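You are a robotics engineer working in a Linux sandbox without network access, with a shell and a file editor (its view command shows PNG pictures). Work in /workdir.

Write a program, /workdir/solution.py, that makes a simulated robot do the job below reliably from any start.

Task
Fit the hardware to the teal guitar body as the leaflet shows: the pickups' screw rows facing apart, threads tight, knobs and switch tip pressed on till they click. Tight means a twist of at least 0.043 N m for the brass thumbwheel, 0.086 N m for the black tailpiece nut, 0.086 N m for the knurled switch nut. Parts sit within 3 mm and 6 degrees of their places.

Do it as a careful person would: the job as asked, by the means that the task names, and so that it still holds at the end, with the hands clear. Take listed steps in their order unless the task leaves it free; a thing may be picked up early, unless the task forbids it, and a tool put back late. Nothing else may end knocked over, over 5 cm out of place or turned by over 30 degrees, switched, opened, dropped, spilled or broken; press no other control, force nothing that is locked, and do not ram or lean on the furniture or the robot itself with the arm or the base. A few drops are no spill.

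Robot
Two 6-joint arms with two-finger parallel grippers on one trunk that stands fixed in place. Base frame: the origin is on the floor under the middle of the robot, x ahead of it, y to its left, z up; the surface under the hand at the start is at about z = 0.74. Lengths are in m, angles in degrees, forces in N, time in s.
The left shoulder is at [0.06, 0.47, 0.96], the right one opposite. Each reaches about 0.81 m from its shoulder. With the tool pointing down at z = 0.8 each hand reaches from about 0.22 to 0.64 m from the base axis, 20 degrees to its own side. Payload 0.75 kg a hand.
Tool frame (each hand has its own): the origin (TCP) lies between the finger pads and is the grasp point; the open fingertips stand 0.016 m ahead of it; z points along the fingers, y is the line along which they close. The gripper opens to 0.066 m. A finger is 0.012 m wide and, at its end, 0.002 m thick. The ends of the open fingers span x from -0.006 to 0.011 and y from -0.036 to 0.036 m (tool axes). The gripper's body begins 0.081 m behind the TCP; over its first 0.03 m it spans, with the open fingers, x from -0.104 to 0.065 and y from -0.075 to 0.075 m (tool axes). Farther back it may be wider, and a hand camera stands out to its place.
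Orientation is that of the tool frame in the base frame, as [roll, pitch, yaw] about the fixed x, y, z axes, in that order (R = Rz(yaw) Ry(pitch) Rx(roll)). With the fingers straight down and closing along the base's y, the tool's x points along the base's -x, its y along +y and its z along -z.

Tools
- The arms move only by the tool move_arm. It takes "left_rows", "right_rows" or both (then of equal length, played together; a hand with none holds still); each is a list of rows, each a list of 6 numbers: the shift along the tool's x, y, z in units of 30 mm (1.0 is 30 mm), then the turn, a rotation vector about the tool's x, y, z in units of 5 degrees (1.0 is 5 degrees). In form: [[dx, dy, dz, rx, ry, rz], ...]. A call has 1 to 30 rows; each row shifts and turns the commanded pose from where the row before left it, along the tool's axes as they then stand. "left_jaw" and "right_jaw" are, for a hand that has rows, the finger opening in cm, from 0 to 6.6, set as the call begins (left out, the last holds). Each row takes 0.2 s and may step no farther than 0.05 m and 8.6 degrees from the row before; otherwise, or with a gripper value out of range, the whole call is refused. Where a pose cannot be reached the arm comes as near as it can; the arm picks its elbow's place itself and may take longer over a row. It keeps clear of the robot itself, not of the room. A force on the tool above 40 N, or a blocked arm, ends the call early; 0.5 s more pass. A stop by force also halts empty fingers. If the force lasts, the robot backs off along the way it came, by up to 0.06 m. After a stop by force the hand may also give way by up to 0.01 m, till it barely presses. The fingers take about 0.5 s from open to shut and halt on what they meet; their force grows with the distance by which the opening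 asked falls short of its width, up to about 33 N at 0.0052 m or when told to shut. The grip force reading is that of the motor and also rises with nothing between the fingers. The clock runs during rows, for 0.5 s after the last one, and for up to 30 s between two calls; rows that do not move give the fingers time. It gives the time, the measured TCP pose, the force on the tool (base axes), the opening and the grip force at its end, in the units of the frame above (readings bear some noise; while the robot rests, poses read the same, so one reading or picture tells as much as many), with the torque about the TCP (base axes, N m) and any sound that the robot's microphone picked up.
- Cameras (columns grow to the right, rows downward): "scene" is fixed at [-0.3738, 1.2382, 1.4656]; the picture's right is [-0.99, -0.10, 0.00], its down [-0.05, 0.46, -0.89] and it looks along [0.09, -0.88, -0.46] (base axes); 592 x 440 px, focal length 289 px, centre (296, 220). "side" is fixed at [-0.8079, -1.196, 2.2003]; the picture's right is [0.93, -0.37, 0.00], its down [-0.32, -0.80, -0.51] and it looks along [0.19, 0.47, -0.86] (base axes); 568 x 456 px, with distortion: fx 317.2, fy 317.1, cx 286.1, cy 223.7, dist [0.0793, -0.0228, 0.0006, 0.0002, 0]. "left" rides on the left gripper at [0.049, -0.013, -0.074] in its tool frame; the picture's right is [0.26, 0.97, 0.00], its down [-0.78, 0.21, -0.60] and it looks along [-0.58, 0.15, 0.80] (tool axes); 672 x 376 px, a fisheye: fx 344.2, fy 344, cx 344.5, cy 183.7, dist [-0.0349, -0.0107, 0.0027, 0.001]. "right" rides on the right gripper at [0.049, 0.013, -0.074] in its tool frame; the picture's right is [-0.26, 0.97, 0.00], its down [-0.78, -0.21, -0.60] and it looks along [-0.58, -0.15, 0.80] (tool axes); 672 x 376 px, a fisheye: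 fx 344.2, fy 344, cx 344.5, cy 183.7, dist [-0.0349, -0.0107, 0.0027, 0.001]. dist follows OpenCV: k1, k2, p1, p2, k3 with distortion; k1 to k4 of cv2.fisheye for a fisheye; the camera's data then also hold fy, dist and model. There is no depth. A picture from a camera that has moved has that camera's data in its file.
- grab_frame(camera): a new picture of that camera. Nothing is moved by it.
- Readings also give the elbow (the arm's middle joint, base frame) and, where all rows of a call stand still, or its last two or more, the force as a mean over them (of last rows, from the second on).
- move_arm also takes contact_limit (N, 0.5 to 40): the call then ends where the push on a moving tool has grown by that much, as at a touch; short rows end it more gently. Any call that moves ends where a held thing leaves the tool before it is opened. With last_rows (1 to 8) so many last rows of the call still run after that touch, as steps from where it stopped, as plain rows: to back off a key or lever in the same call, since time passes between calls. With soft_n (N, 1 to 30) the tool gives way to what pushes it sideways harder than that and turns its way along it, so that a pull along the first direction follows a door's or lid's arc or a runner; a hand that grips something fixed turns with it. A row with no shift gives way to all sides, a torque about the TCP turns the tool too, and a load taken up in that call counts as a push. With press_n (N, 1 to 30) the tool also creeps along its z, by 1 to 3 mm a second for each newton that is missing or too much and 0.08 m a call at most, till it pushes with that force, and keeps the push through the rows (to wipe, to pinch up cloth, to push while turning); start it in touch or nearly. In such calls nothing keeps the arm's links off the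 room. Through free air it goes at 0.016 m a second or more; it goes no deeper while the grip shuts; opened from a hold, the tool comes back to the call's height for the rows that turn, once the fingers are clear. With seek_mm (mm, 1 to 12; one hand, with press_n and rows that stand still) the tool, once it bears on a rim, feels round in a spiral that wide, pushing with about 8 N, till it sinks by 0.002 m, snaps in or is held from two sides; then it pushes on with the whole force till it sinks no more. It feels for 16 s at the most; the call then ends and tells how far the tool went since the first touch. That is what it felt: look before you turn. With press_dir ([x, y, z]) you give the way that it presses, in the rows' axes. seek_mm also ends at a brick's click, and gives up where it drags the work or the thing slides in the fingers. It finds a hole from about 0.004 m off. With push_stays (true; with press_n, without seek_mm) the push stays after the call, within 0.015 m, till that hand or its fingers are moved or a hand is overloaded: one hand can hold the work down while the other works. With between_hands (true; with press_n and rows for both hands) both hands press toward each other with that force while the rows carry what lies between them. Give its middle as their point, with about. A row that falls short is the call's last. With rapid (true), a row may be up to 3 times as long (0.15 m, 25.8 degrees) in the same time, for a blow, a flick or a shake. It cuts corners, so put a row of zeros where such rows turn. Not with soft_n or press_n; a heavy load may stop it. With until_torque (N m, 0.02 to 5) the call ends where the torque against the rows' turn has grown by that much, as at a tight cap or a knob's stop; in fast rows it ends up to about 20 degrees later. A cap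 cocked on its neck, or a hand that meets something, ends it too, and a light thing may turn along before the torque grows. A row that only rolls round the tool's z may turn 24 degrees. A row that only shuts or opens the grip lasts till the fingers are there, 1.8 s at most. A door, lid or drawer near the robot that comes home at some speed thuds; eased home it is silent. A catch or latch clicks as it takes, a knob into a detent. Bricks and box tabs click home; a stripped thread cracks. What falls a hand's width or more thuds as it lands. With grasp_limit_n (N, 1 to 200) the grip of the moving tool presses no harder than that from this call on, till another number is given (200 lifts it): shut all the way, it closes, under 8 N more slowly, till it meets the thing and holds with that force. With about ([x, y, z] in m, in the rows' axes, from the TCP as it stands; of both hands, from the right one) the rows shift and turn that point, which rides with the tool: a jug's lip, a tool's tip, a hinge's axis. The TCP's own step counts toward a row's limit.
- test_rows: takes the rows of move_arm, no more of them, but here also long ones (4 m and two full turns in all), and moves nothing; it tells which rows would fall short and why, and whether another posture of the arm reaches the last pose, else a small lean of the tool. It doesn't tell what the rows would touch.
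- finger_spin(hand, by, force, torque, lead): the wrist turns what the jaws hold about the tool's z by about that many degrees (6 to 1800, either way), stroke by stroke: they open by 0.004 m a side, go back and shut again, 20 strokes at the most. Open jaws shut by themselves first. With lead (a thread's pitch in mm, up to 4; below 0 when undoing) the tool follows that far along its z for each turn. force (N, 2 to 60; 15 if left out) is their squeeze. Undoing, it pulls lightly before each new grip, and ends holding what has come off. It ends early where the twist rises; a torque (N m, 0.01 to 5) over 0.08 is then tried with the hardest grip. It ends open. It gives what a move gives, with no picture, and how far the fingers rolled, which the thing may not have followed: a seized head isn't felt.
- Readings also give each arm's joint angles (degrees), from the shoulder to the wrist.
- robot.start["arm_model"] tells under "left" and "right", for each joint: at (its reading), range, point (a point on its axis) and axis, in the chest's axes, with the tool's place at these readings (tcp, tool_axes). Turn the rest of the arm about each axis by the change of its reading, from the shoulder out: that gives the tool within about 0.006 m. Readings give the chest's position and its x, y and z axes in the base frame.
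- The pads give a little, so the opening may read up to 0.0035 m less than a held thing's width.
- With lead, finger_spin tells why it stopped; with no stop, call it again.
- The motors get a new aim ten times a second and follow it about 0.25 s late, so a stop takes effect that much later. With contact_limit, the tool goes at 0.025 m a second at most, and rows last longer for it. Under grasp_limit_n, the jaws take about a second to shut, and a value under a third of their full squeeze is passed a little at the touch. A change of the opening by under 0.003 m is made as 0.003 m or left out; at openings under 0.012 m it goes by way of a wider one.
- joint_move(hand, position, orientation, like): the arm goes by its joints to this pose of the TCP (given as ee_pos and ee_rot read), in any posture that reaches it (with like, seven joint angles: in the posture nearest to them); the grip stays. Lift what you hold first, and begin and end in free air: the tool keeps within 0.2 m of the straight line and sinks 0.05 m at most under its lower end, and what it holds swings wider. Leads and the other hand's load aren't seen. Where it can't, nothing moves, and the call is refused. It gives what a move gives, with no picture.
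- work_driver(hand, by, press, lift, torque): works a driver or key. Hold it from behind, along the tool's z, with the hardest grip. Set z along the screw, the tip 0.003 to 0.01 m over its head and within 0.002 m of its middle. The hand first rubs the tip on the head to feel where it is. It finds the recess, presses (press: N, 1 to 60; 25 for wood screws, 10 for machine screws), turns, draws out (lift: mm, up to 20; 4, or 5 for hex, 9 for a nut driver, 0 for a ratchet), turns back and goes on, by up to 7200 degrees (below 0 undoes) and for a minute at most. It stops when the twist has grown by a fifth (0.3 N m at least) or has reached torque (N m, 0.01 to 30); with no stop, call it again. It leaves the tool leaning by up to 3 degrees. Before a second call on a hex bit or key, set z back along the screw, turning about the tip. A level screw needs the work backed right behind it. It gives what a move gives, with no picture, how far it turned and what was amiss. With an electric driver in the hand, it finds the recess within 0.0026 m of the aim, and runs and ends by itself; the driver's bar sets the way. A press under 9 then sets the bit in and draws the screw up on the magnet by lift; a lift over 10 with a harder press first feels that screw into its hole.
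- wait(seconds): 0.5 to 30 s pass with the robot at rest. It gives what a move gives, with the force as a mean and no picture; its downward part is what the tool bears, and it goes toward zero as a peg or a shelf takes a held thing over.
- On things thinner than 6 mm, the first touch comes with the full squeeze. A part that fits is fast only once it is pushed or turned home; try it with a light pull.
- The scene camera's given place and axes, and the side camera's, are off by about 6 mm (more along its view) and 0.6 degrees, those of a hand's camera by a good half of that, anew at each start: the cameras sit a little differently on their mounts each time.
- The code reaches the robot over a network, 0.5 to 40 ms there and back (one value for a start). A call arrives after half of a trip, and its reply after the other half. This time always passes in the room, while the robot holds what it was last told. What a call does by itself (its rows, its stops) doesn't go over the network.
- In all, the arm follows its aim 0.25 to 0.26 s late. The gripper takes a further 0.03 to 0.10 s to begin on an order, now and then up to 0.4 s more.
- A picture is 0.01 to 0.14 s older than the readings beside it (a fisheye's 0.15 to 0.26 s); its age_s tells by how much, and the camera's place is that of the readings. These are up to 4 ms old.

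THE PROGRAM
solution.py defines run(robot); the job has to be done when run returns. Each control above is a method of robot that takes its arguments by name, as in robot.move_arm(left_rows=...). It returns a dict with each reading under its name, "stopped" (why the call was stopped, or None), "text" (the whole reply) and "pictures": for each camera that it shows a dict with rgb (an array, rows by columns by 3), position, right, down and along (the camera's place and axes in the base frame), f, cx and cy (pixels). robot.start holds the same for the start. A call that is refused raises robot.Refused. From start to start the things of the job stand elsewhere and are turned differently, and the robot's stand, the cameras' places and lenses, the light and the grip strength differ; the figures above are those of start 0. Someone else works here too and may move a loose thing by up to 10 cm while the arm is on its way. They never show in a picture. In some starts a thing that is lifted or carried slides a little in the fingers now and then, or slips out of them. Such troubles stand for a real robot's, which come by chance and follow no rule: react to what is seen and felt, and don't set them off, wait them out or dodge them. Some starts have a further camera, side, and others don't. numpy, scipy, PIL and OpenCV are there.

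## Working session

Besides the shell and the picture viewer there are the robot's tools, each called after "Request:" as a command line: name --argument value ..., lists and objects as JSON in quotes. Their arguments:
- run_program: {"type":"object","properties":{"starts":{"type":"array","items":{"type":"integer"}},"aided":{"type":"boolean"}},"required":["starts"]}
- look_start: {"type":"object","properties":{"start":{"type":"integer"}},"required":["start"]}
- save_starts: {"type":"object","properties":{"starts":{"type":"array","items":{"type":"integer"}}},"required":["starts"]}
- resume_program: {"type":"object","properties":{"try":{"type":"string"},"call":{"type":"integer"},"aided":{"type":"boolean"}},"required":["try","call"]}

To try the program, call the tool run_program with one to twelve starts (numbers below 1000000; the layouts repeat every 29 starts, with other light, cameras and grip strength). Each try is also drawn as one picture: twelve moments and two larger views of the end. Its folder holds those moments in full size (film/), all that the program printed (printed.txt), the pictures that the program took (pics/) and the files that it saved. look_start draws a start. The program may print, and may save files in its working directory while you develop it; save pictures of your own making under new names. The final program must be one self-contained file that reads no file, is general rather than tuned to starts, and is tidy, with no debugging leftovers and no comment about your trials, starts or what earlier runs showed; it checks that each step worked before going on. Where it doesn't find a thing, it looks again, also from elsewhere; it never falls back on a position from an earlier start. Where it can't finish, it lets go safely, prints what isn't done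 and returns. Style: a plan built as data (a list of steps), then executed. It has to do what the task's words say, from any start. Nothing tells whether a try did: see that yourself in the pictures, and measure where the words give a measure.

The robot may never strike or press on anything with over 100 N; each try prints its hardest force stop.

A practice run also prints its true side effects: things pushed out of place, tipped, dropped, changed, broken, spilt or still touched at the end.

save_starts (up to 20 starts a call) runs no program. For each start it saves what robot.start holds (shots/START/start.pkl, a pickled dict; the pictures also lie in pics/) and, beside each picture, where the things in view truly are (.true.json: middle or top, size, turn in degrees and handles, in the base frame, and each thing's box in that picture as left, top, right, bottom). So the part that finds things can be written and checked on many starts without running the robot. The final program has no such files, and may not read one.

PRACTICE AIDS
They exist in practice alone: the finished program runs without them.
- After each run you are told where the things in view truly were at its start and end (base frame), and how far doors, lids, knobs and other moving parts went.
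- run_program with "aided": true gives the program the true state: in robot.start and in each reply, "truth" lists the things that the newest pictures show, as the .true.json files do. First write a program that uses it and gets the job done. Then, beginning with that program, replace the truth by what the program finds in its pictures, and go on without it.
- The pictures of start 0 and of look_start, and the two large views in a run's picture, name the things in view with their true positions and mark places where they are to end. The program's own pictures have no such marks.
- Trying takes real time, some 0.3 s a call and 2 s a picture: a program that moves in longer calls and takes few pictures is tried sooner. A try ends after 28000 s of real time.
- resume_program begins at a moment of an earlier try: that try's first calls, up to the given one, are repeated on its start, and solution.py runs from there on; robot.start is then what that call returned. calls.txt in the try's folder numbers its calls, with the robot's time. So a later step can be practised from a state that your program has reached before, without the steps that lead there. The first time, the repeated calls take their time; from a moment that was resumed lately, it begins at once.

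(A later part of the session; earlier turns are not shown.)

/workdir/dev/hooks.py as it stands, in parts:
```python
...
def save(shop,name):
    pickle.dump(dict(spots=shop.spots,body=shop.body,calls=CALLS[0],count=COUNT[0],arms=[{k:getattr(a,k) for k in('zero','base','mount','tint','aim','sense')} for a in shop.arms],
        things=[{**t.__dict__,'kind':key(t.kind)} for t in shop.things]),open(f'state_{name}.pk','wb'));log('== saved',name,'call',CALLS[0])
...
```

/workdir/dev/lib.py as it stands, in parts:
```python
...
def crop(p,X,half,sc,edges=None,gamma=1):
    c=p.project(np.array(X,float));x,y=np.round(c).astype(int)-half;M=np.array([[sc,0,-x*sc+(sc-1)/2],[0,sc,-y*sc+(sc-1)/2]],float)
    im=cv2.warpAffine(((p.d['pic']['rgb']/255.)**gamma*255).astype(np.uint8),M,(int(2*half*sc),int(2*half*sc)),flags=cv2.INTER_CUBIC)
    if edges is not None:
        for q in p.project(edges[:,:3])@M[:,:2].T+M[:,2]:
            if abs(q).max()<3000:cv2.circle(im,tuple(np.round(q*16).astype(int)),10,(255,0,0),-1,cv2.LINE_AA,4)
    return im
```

View /tmp/m.png

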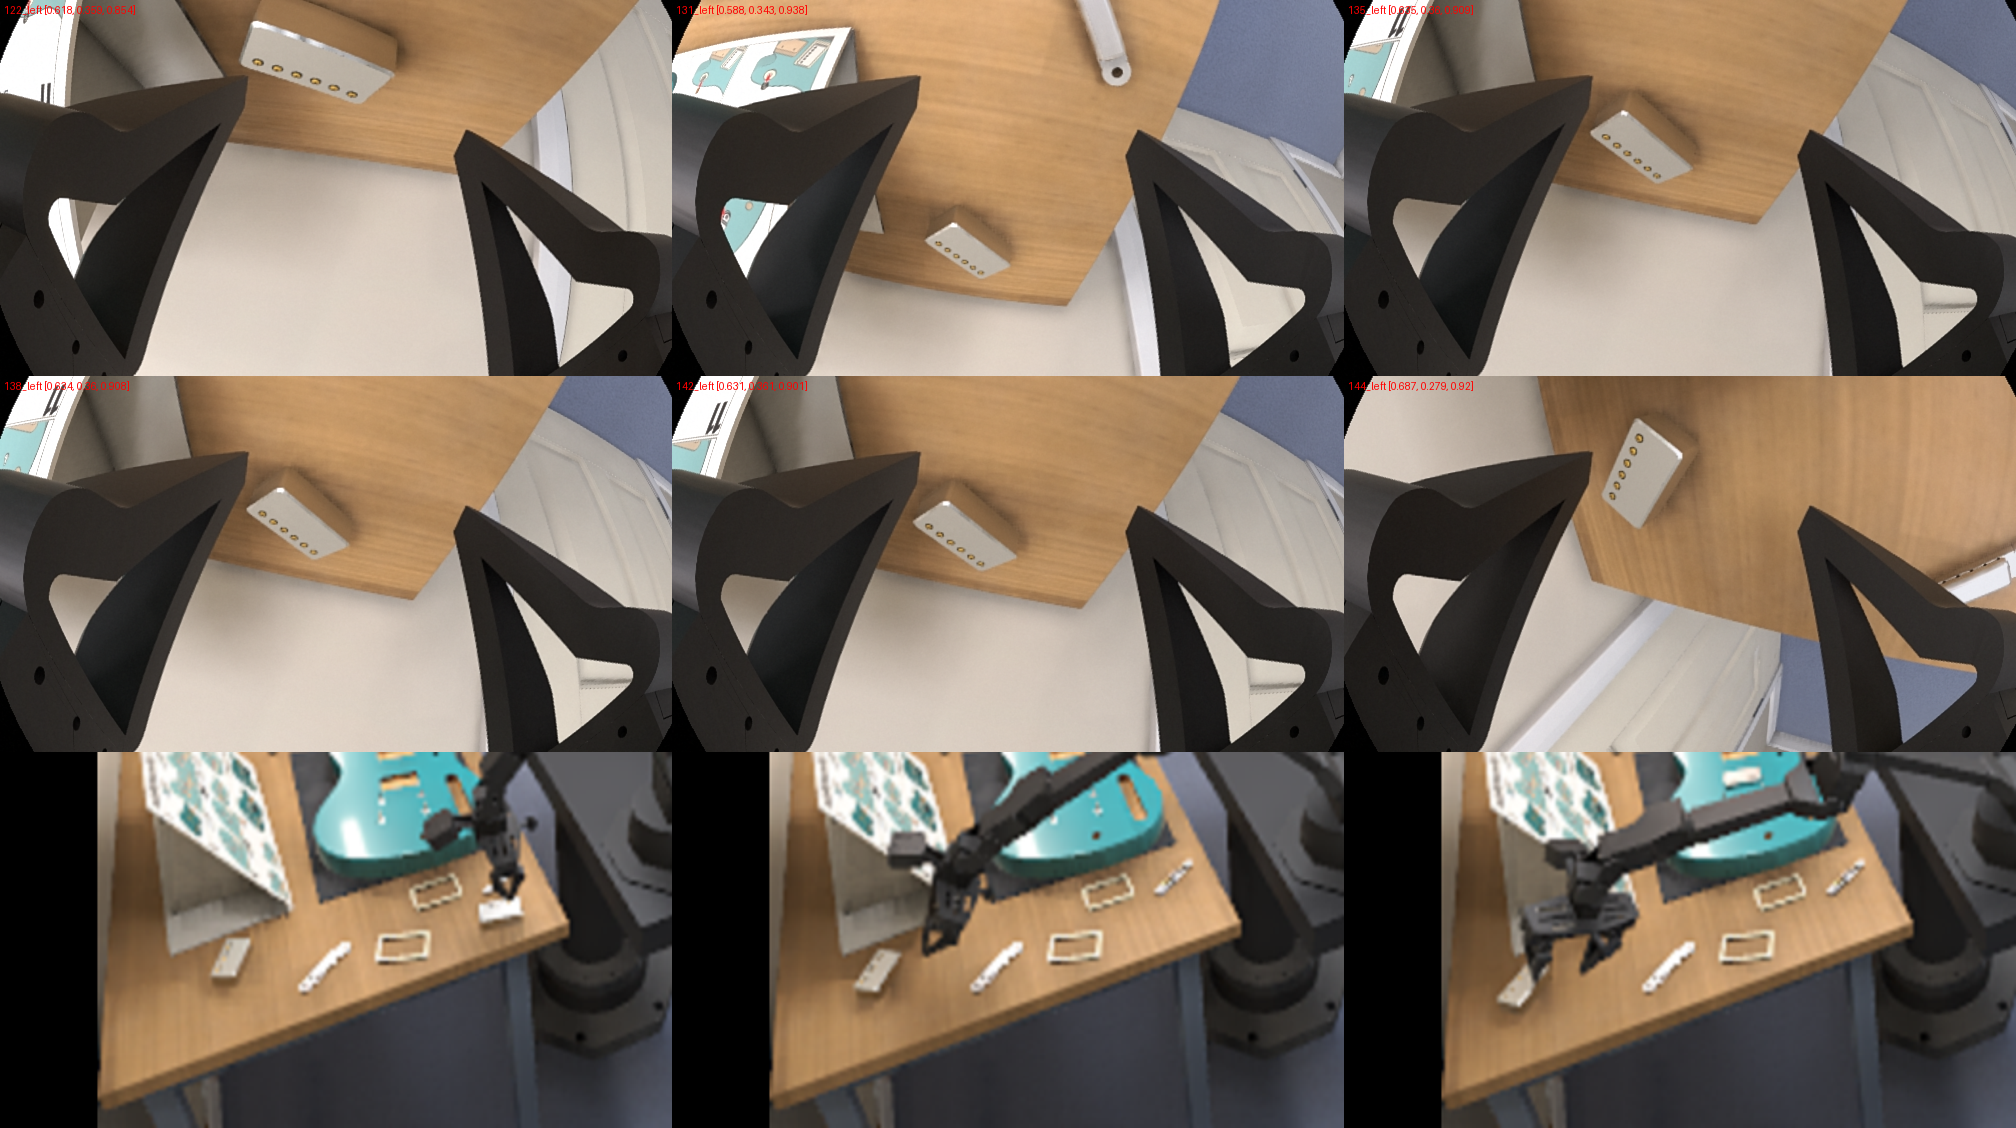

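```bash
cd /workdir; for d in runs/044_* runs/038_*; do echo $d $(stat -c %y $d/solution.py | cut -c12-19) $(stat -c %y $d/pics/000_scene.png | cut -c12-19) $(stat -c %y $d/film.png | cut -c12-19) calls $(wc -l < $d/calls.txt) pics $(ls $d/pics/*.png | wc -l); done; nproc; uptime; ps aux --sort=-%cpu | head -5
python3 - <<'E'
from PIL import Image
W=Image.new('RGB',(1280*2//2*2//2*1,400*4))
for i,s in enumerate([1035,1052,1055,1013]):
    im=Image.open(f'/workdir/runs/044_start{s}/film.png').convert('RGB')
    W.paste(im.crop((0,600,1280,1000)),(0,400*i))
W.save('/tmp/m.png')
E
for s in 1035 1052 1055 1013; do echo == $s; cat runs/044_start$s/printed.txt; done
```

```text
runs/044_start1013 05:35:20 00:00:00 00:00:00 calls 1509 pics 165
runs/044_start1029 05:35:21 00:00:00 00:00:00 calls 380 pics 167
runs/044_start1035 05:35:21 00:00:00 00:00:00 calls 1314 pics 164
runs/044_start1052 05:36:03 00:00:00 00:00:00 calls 1292 pics 161
runs/044_start1055 05:35:21 00:00:00 00:00:00 calls 1503 pics 178
runs/038_start1000 01:58:38 00:00:00 00:00:00 calls 318 pics 133
runs/038_start1001 01:59:09 00:00:00 00:00:00 calls 1258 pics 149
runs/038_start1002 01:59:39 00:00:00 00:00:00 calls 1408 pics 196
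runs/038_start1003 01:59:09 00:00:00 00:00:00 calls 1357 pics 153
runs/038_start1004 01:59:40 00:00:00 00:00:00 calls 1523 pics 176
runs/038_start1005 01:59:07 00:00:00 00:00:00 calls 1327 pics 145
runs/038_start1006 01:58:38 00:00:00 00:00:00 calls 349 pics 76
runs/038_start1007 01:59:09 00:00:00 00:00:00 calls 1377 pics 156
runs/038_start1008 01:58:38 00:00:00 00:00:00 calls 1204 pics 157
runs/038_start1009 01:58:38 00:00:00 00:00:00 calls 1418 pics 162
2
 06:39:45 up 20:54,  0 users,  load average: 0.27, 0.20, 0.22
USER       PID %CPU %MEM    VSZ   RSS TTY      STAT START   TIME COMMAND
agent    32037  5.2  0.0   5796  3072 ?        S    06:39   0:00 bash /dev/fd/3
root         1  0.7  0.3  67968 15488 ?        S<Ll Dec27   8:52 /process_api --firecracker-init --addr 0.0.0.0:2024 --max-ws-buffer-size 32768 --block-local-connections --log-vsock-port 5002 --control-vsock-port 5001 --listen-vsock-port 2024 --tcp-readiness-only --auth-required
root     13904  0.6  0.0      0     0 ?        I    Dec27   5:13 [kdamond.0]
== 1035
neck pickup: the left arm was stopped on its way: stopped in row 5 (left hand): the held thing left the tool; the commanded pose is now the measured one
bridge: the bridge is not in the fingers
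control panel: the right arm was stopped on its way: stopped in row 5 (right hand): the held thing left the tool; the commanded pose is now the measured one
All the hardware is fitted.
== 1052
neck pickup: the right arm was stopped on its way: stopped in row 6 (right hand): the held thing left the tool; the commanded pose is now the measured one
All the hardware is fitted.
== 1055
tailpiece nut 1: the tailpiece nut lies badly in the fingers
switch plate: the switch plate lies badly in the fingers
switch plate: the switch plate is not in the fingers
All the hardware is fitted.
== 1013
pickup ring 1: the left arm was stopped on its way: stopped in row 9 (left hand): the held thing left the tool; the commanded pose is now the measured one
thumbwheel 2: the fingers did not get around the thumbwheel
All the hardware is fitted.
```

View /tmp/m.png

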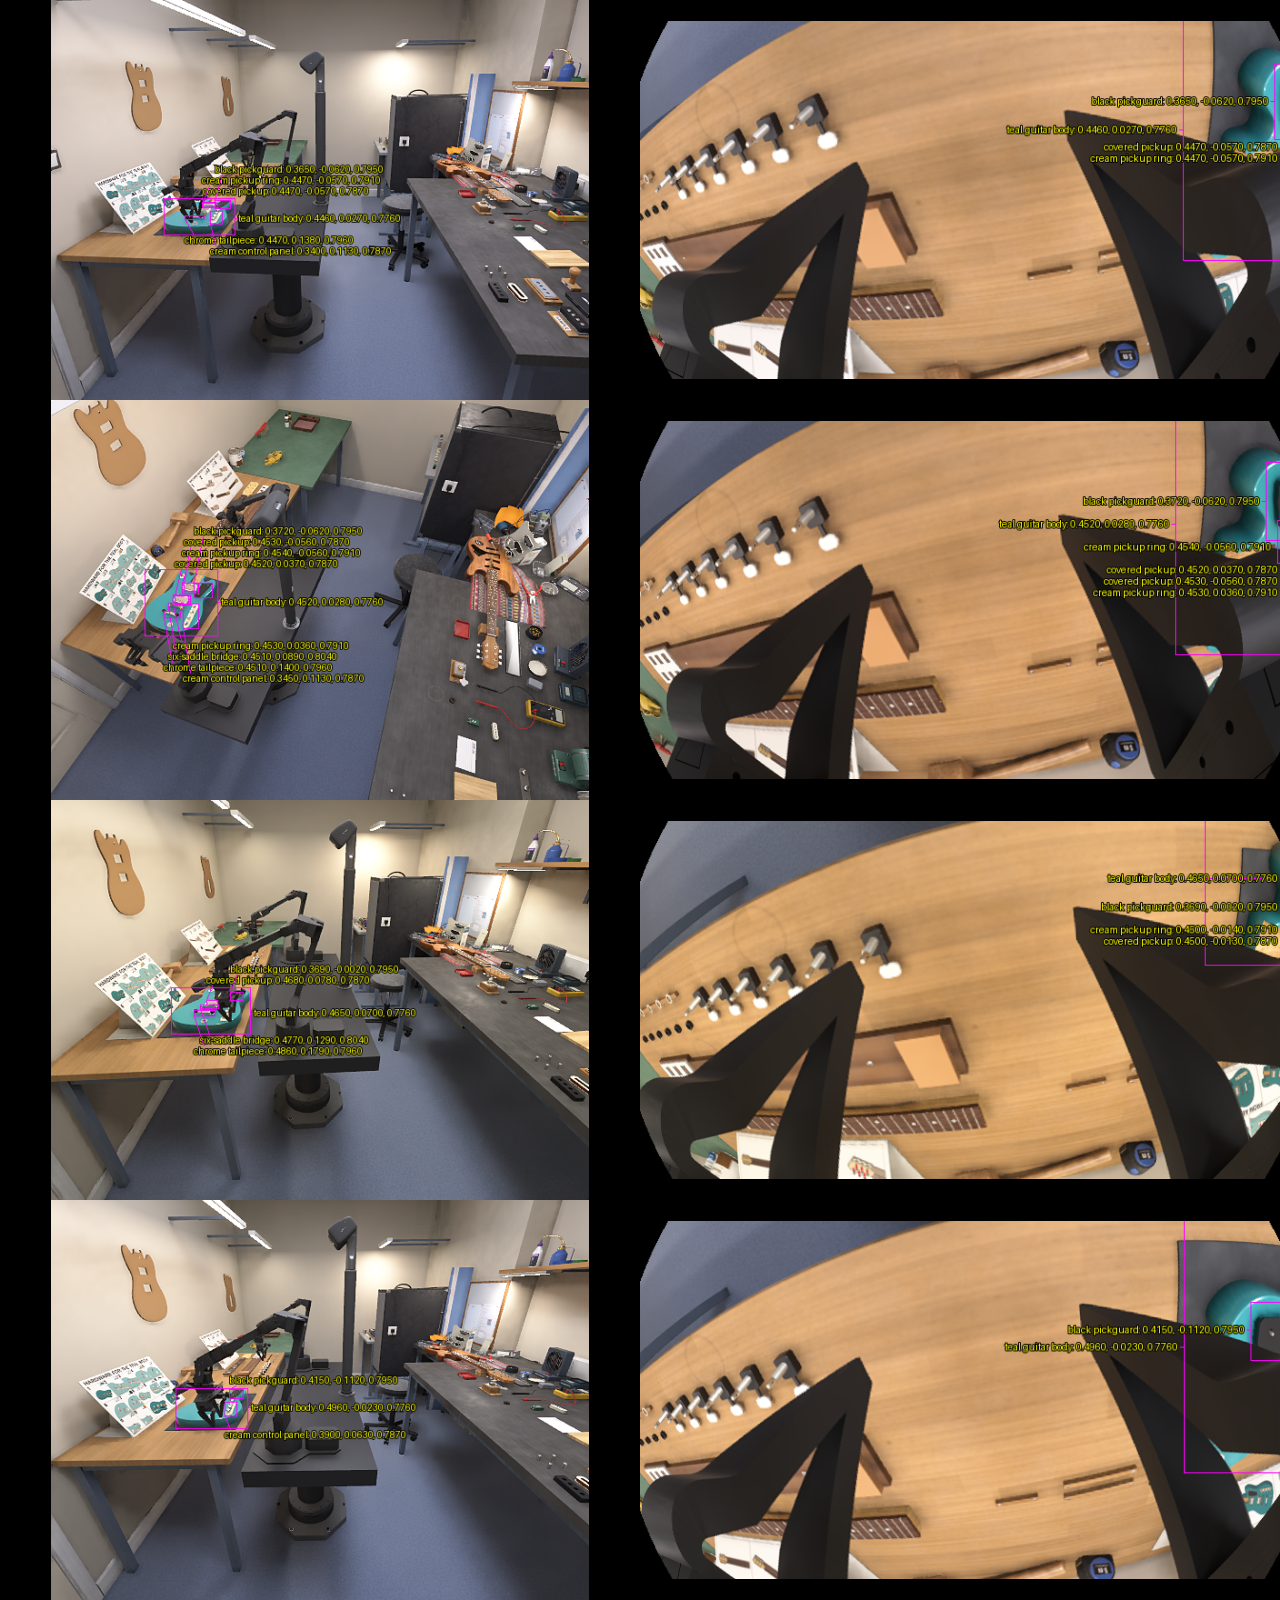

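```bash
cd /workdir; for n in 033 034 035 036 037 038 039 040 041 042 043 044; do ds=$(ls -d runs/${n}_* 2>/dev/null); c=$(echo $ds | wc -w); f=$(echo $ds | cut -d' ' -f1); echo $n n=$c start $(stat -c %y $f/solution.py | cut -c12-19) ends $(for d in $ds; do stat -c %z $d/film.png | cut -c12-16; done | tr '\n' ' ') calls $(for d in $ds; do wc -l < $d/calls.txt; done | tr '\n' ' '); done
```

```text
033 n=6 start 23:37:12 ends 23:48 23:47 23:48 23:49 23:49 23:48 calls 256 265 269 308 328 294
034 n=1 start 00:08:05 ends 00:21 calls 429
035 n=1 start 00:23:42 ends 00:27 calls 491
036 n=5 start 00:31:05 ends 00:41 00:41 00:42 00:42 00:41 calls 289 271 279 281 292
037 n=10 start 00:48:14 ends 01:50 01:42 01:48 01:49 01:44 01:53 01:49 01:44 01:47 01:45 calls 1430 1402 1348 1556 1371 1624 1497 1327 1437 1404
038 n=10 start 01:58:38 ends 02:19 03:00 03:05 03:02 03:08 03:02 02:12 03:02 03:01 03:07 calls 318 1258 1408 1357 1523 1327 349 1377 1204 1418
039 n=3 start 03:11:29 ends 03:16 03:16 03:17 calls 150 136 177
040 n=3 start 03:23:29 ends 03:33 03:34 03:34 calls 361 384 414
041 n=4 start 03:38:59 ends 03:48 03:50 03:58 04:02 calls 300 380 507 848
042 n=3 start 04:05:32 ends 04:12 04:15 04:13 calls 193 343 251
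043 n=1 start 04:17:04 ends 05:28 calls 1801
044 n=5 start 05:35:20 ends 06:37 05:55 06:35 06:32 06:38 calls 1509 380 1314 1292 1503
```

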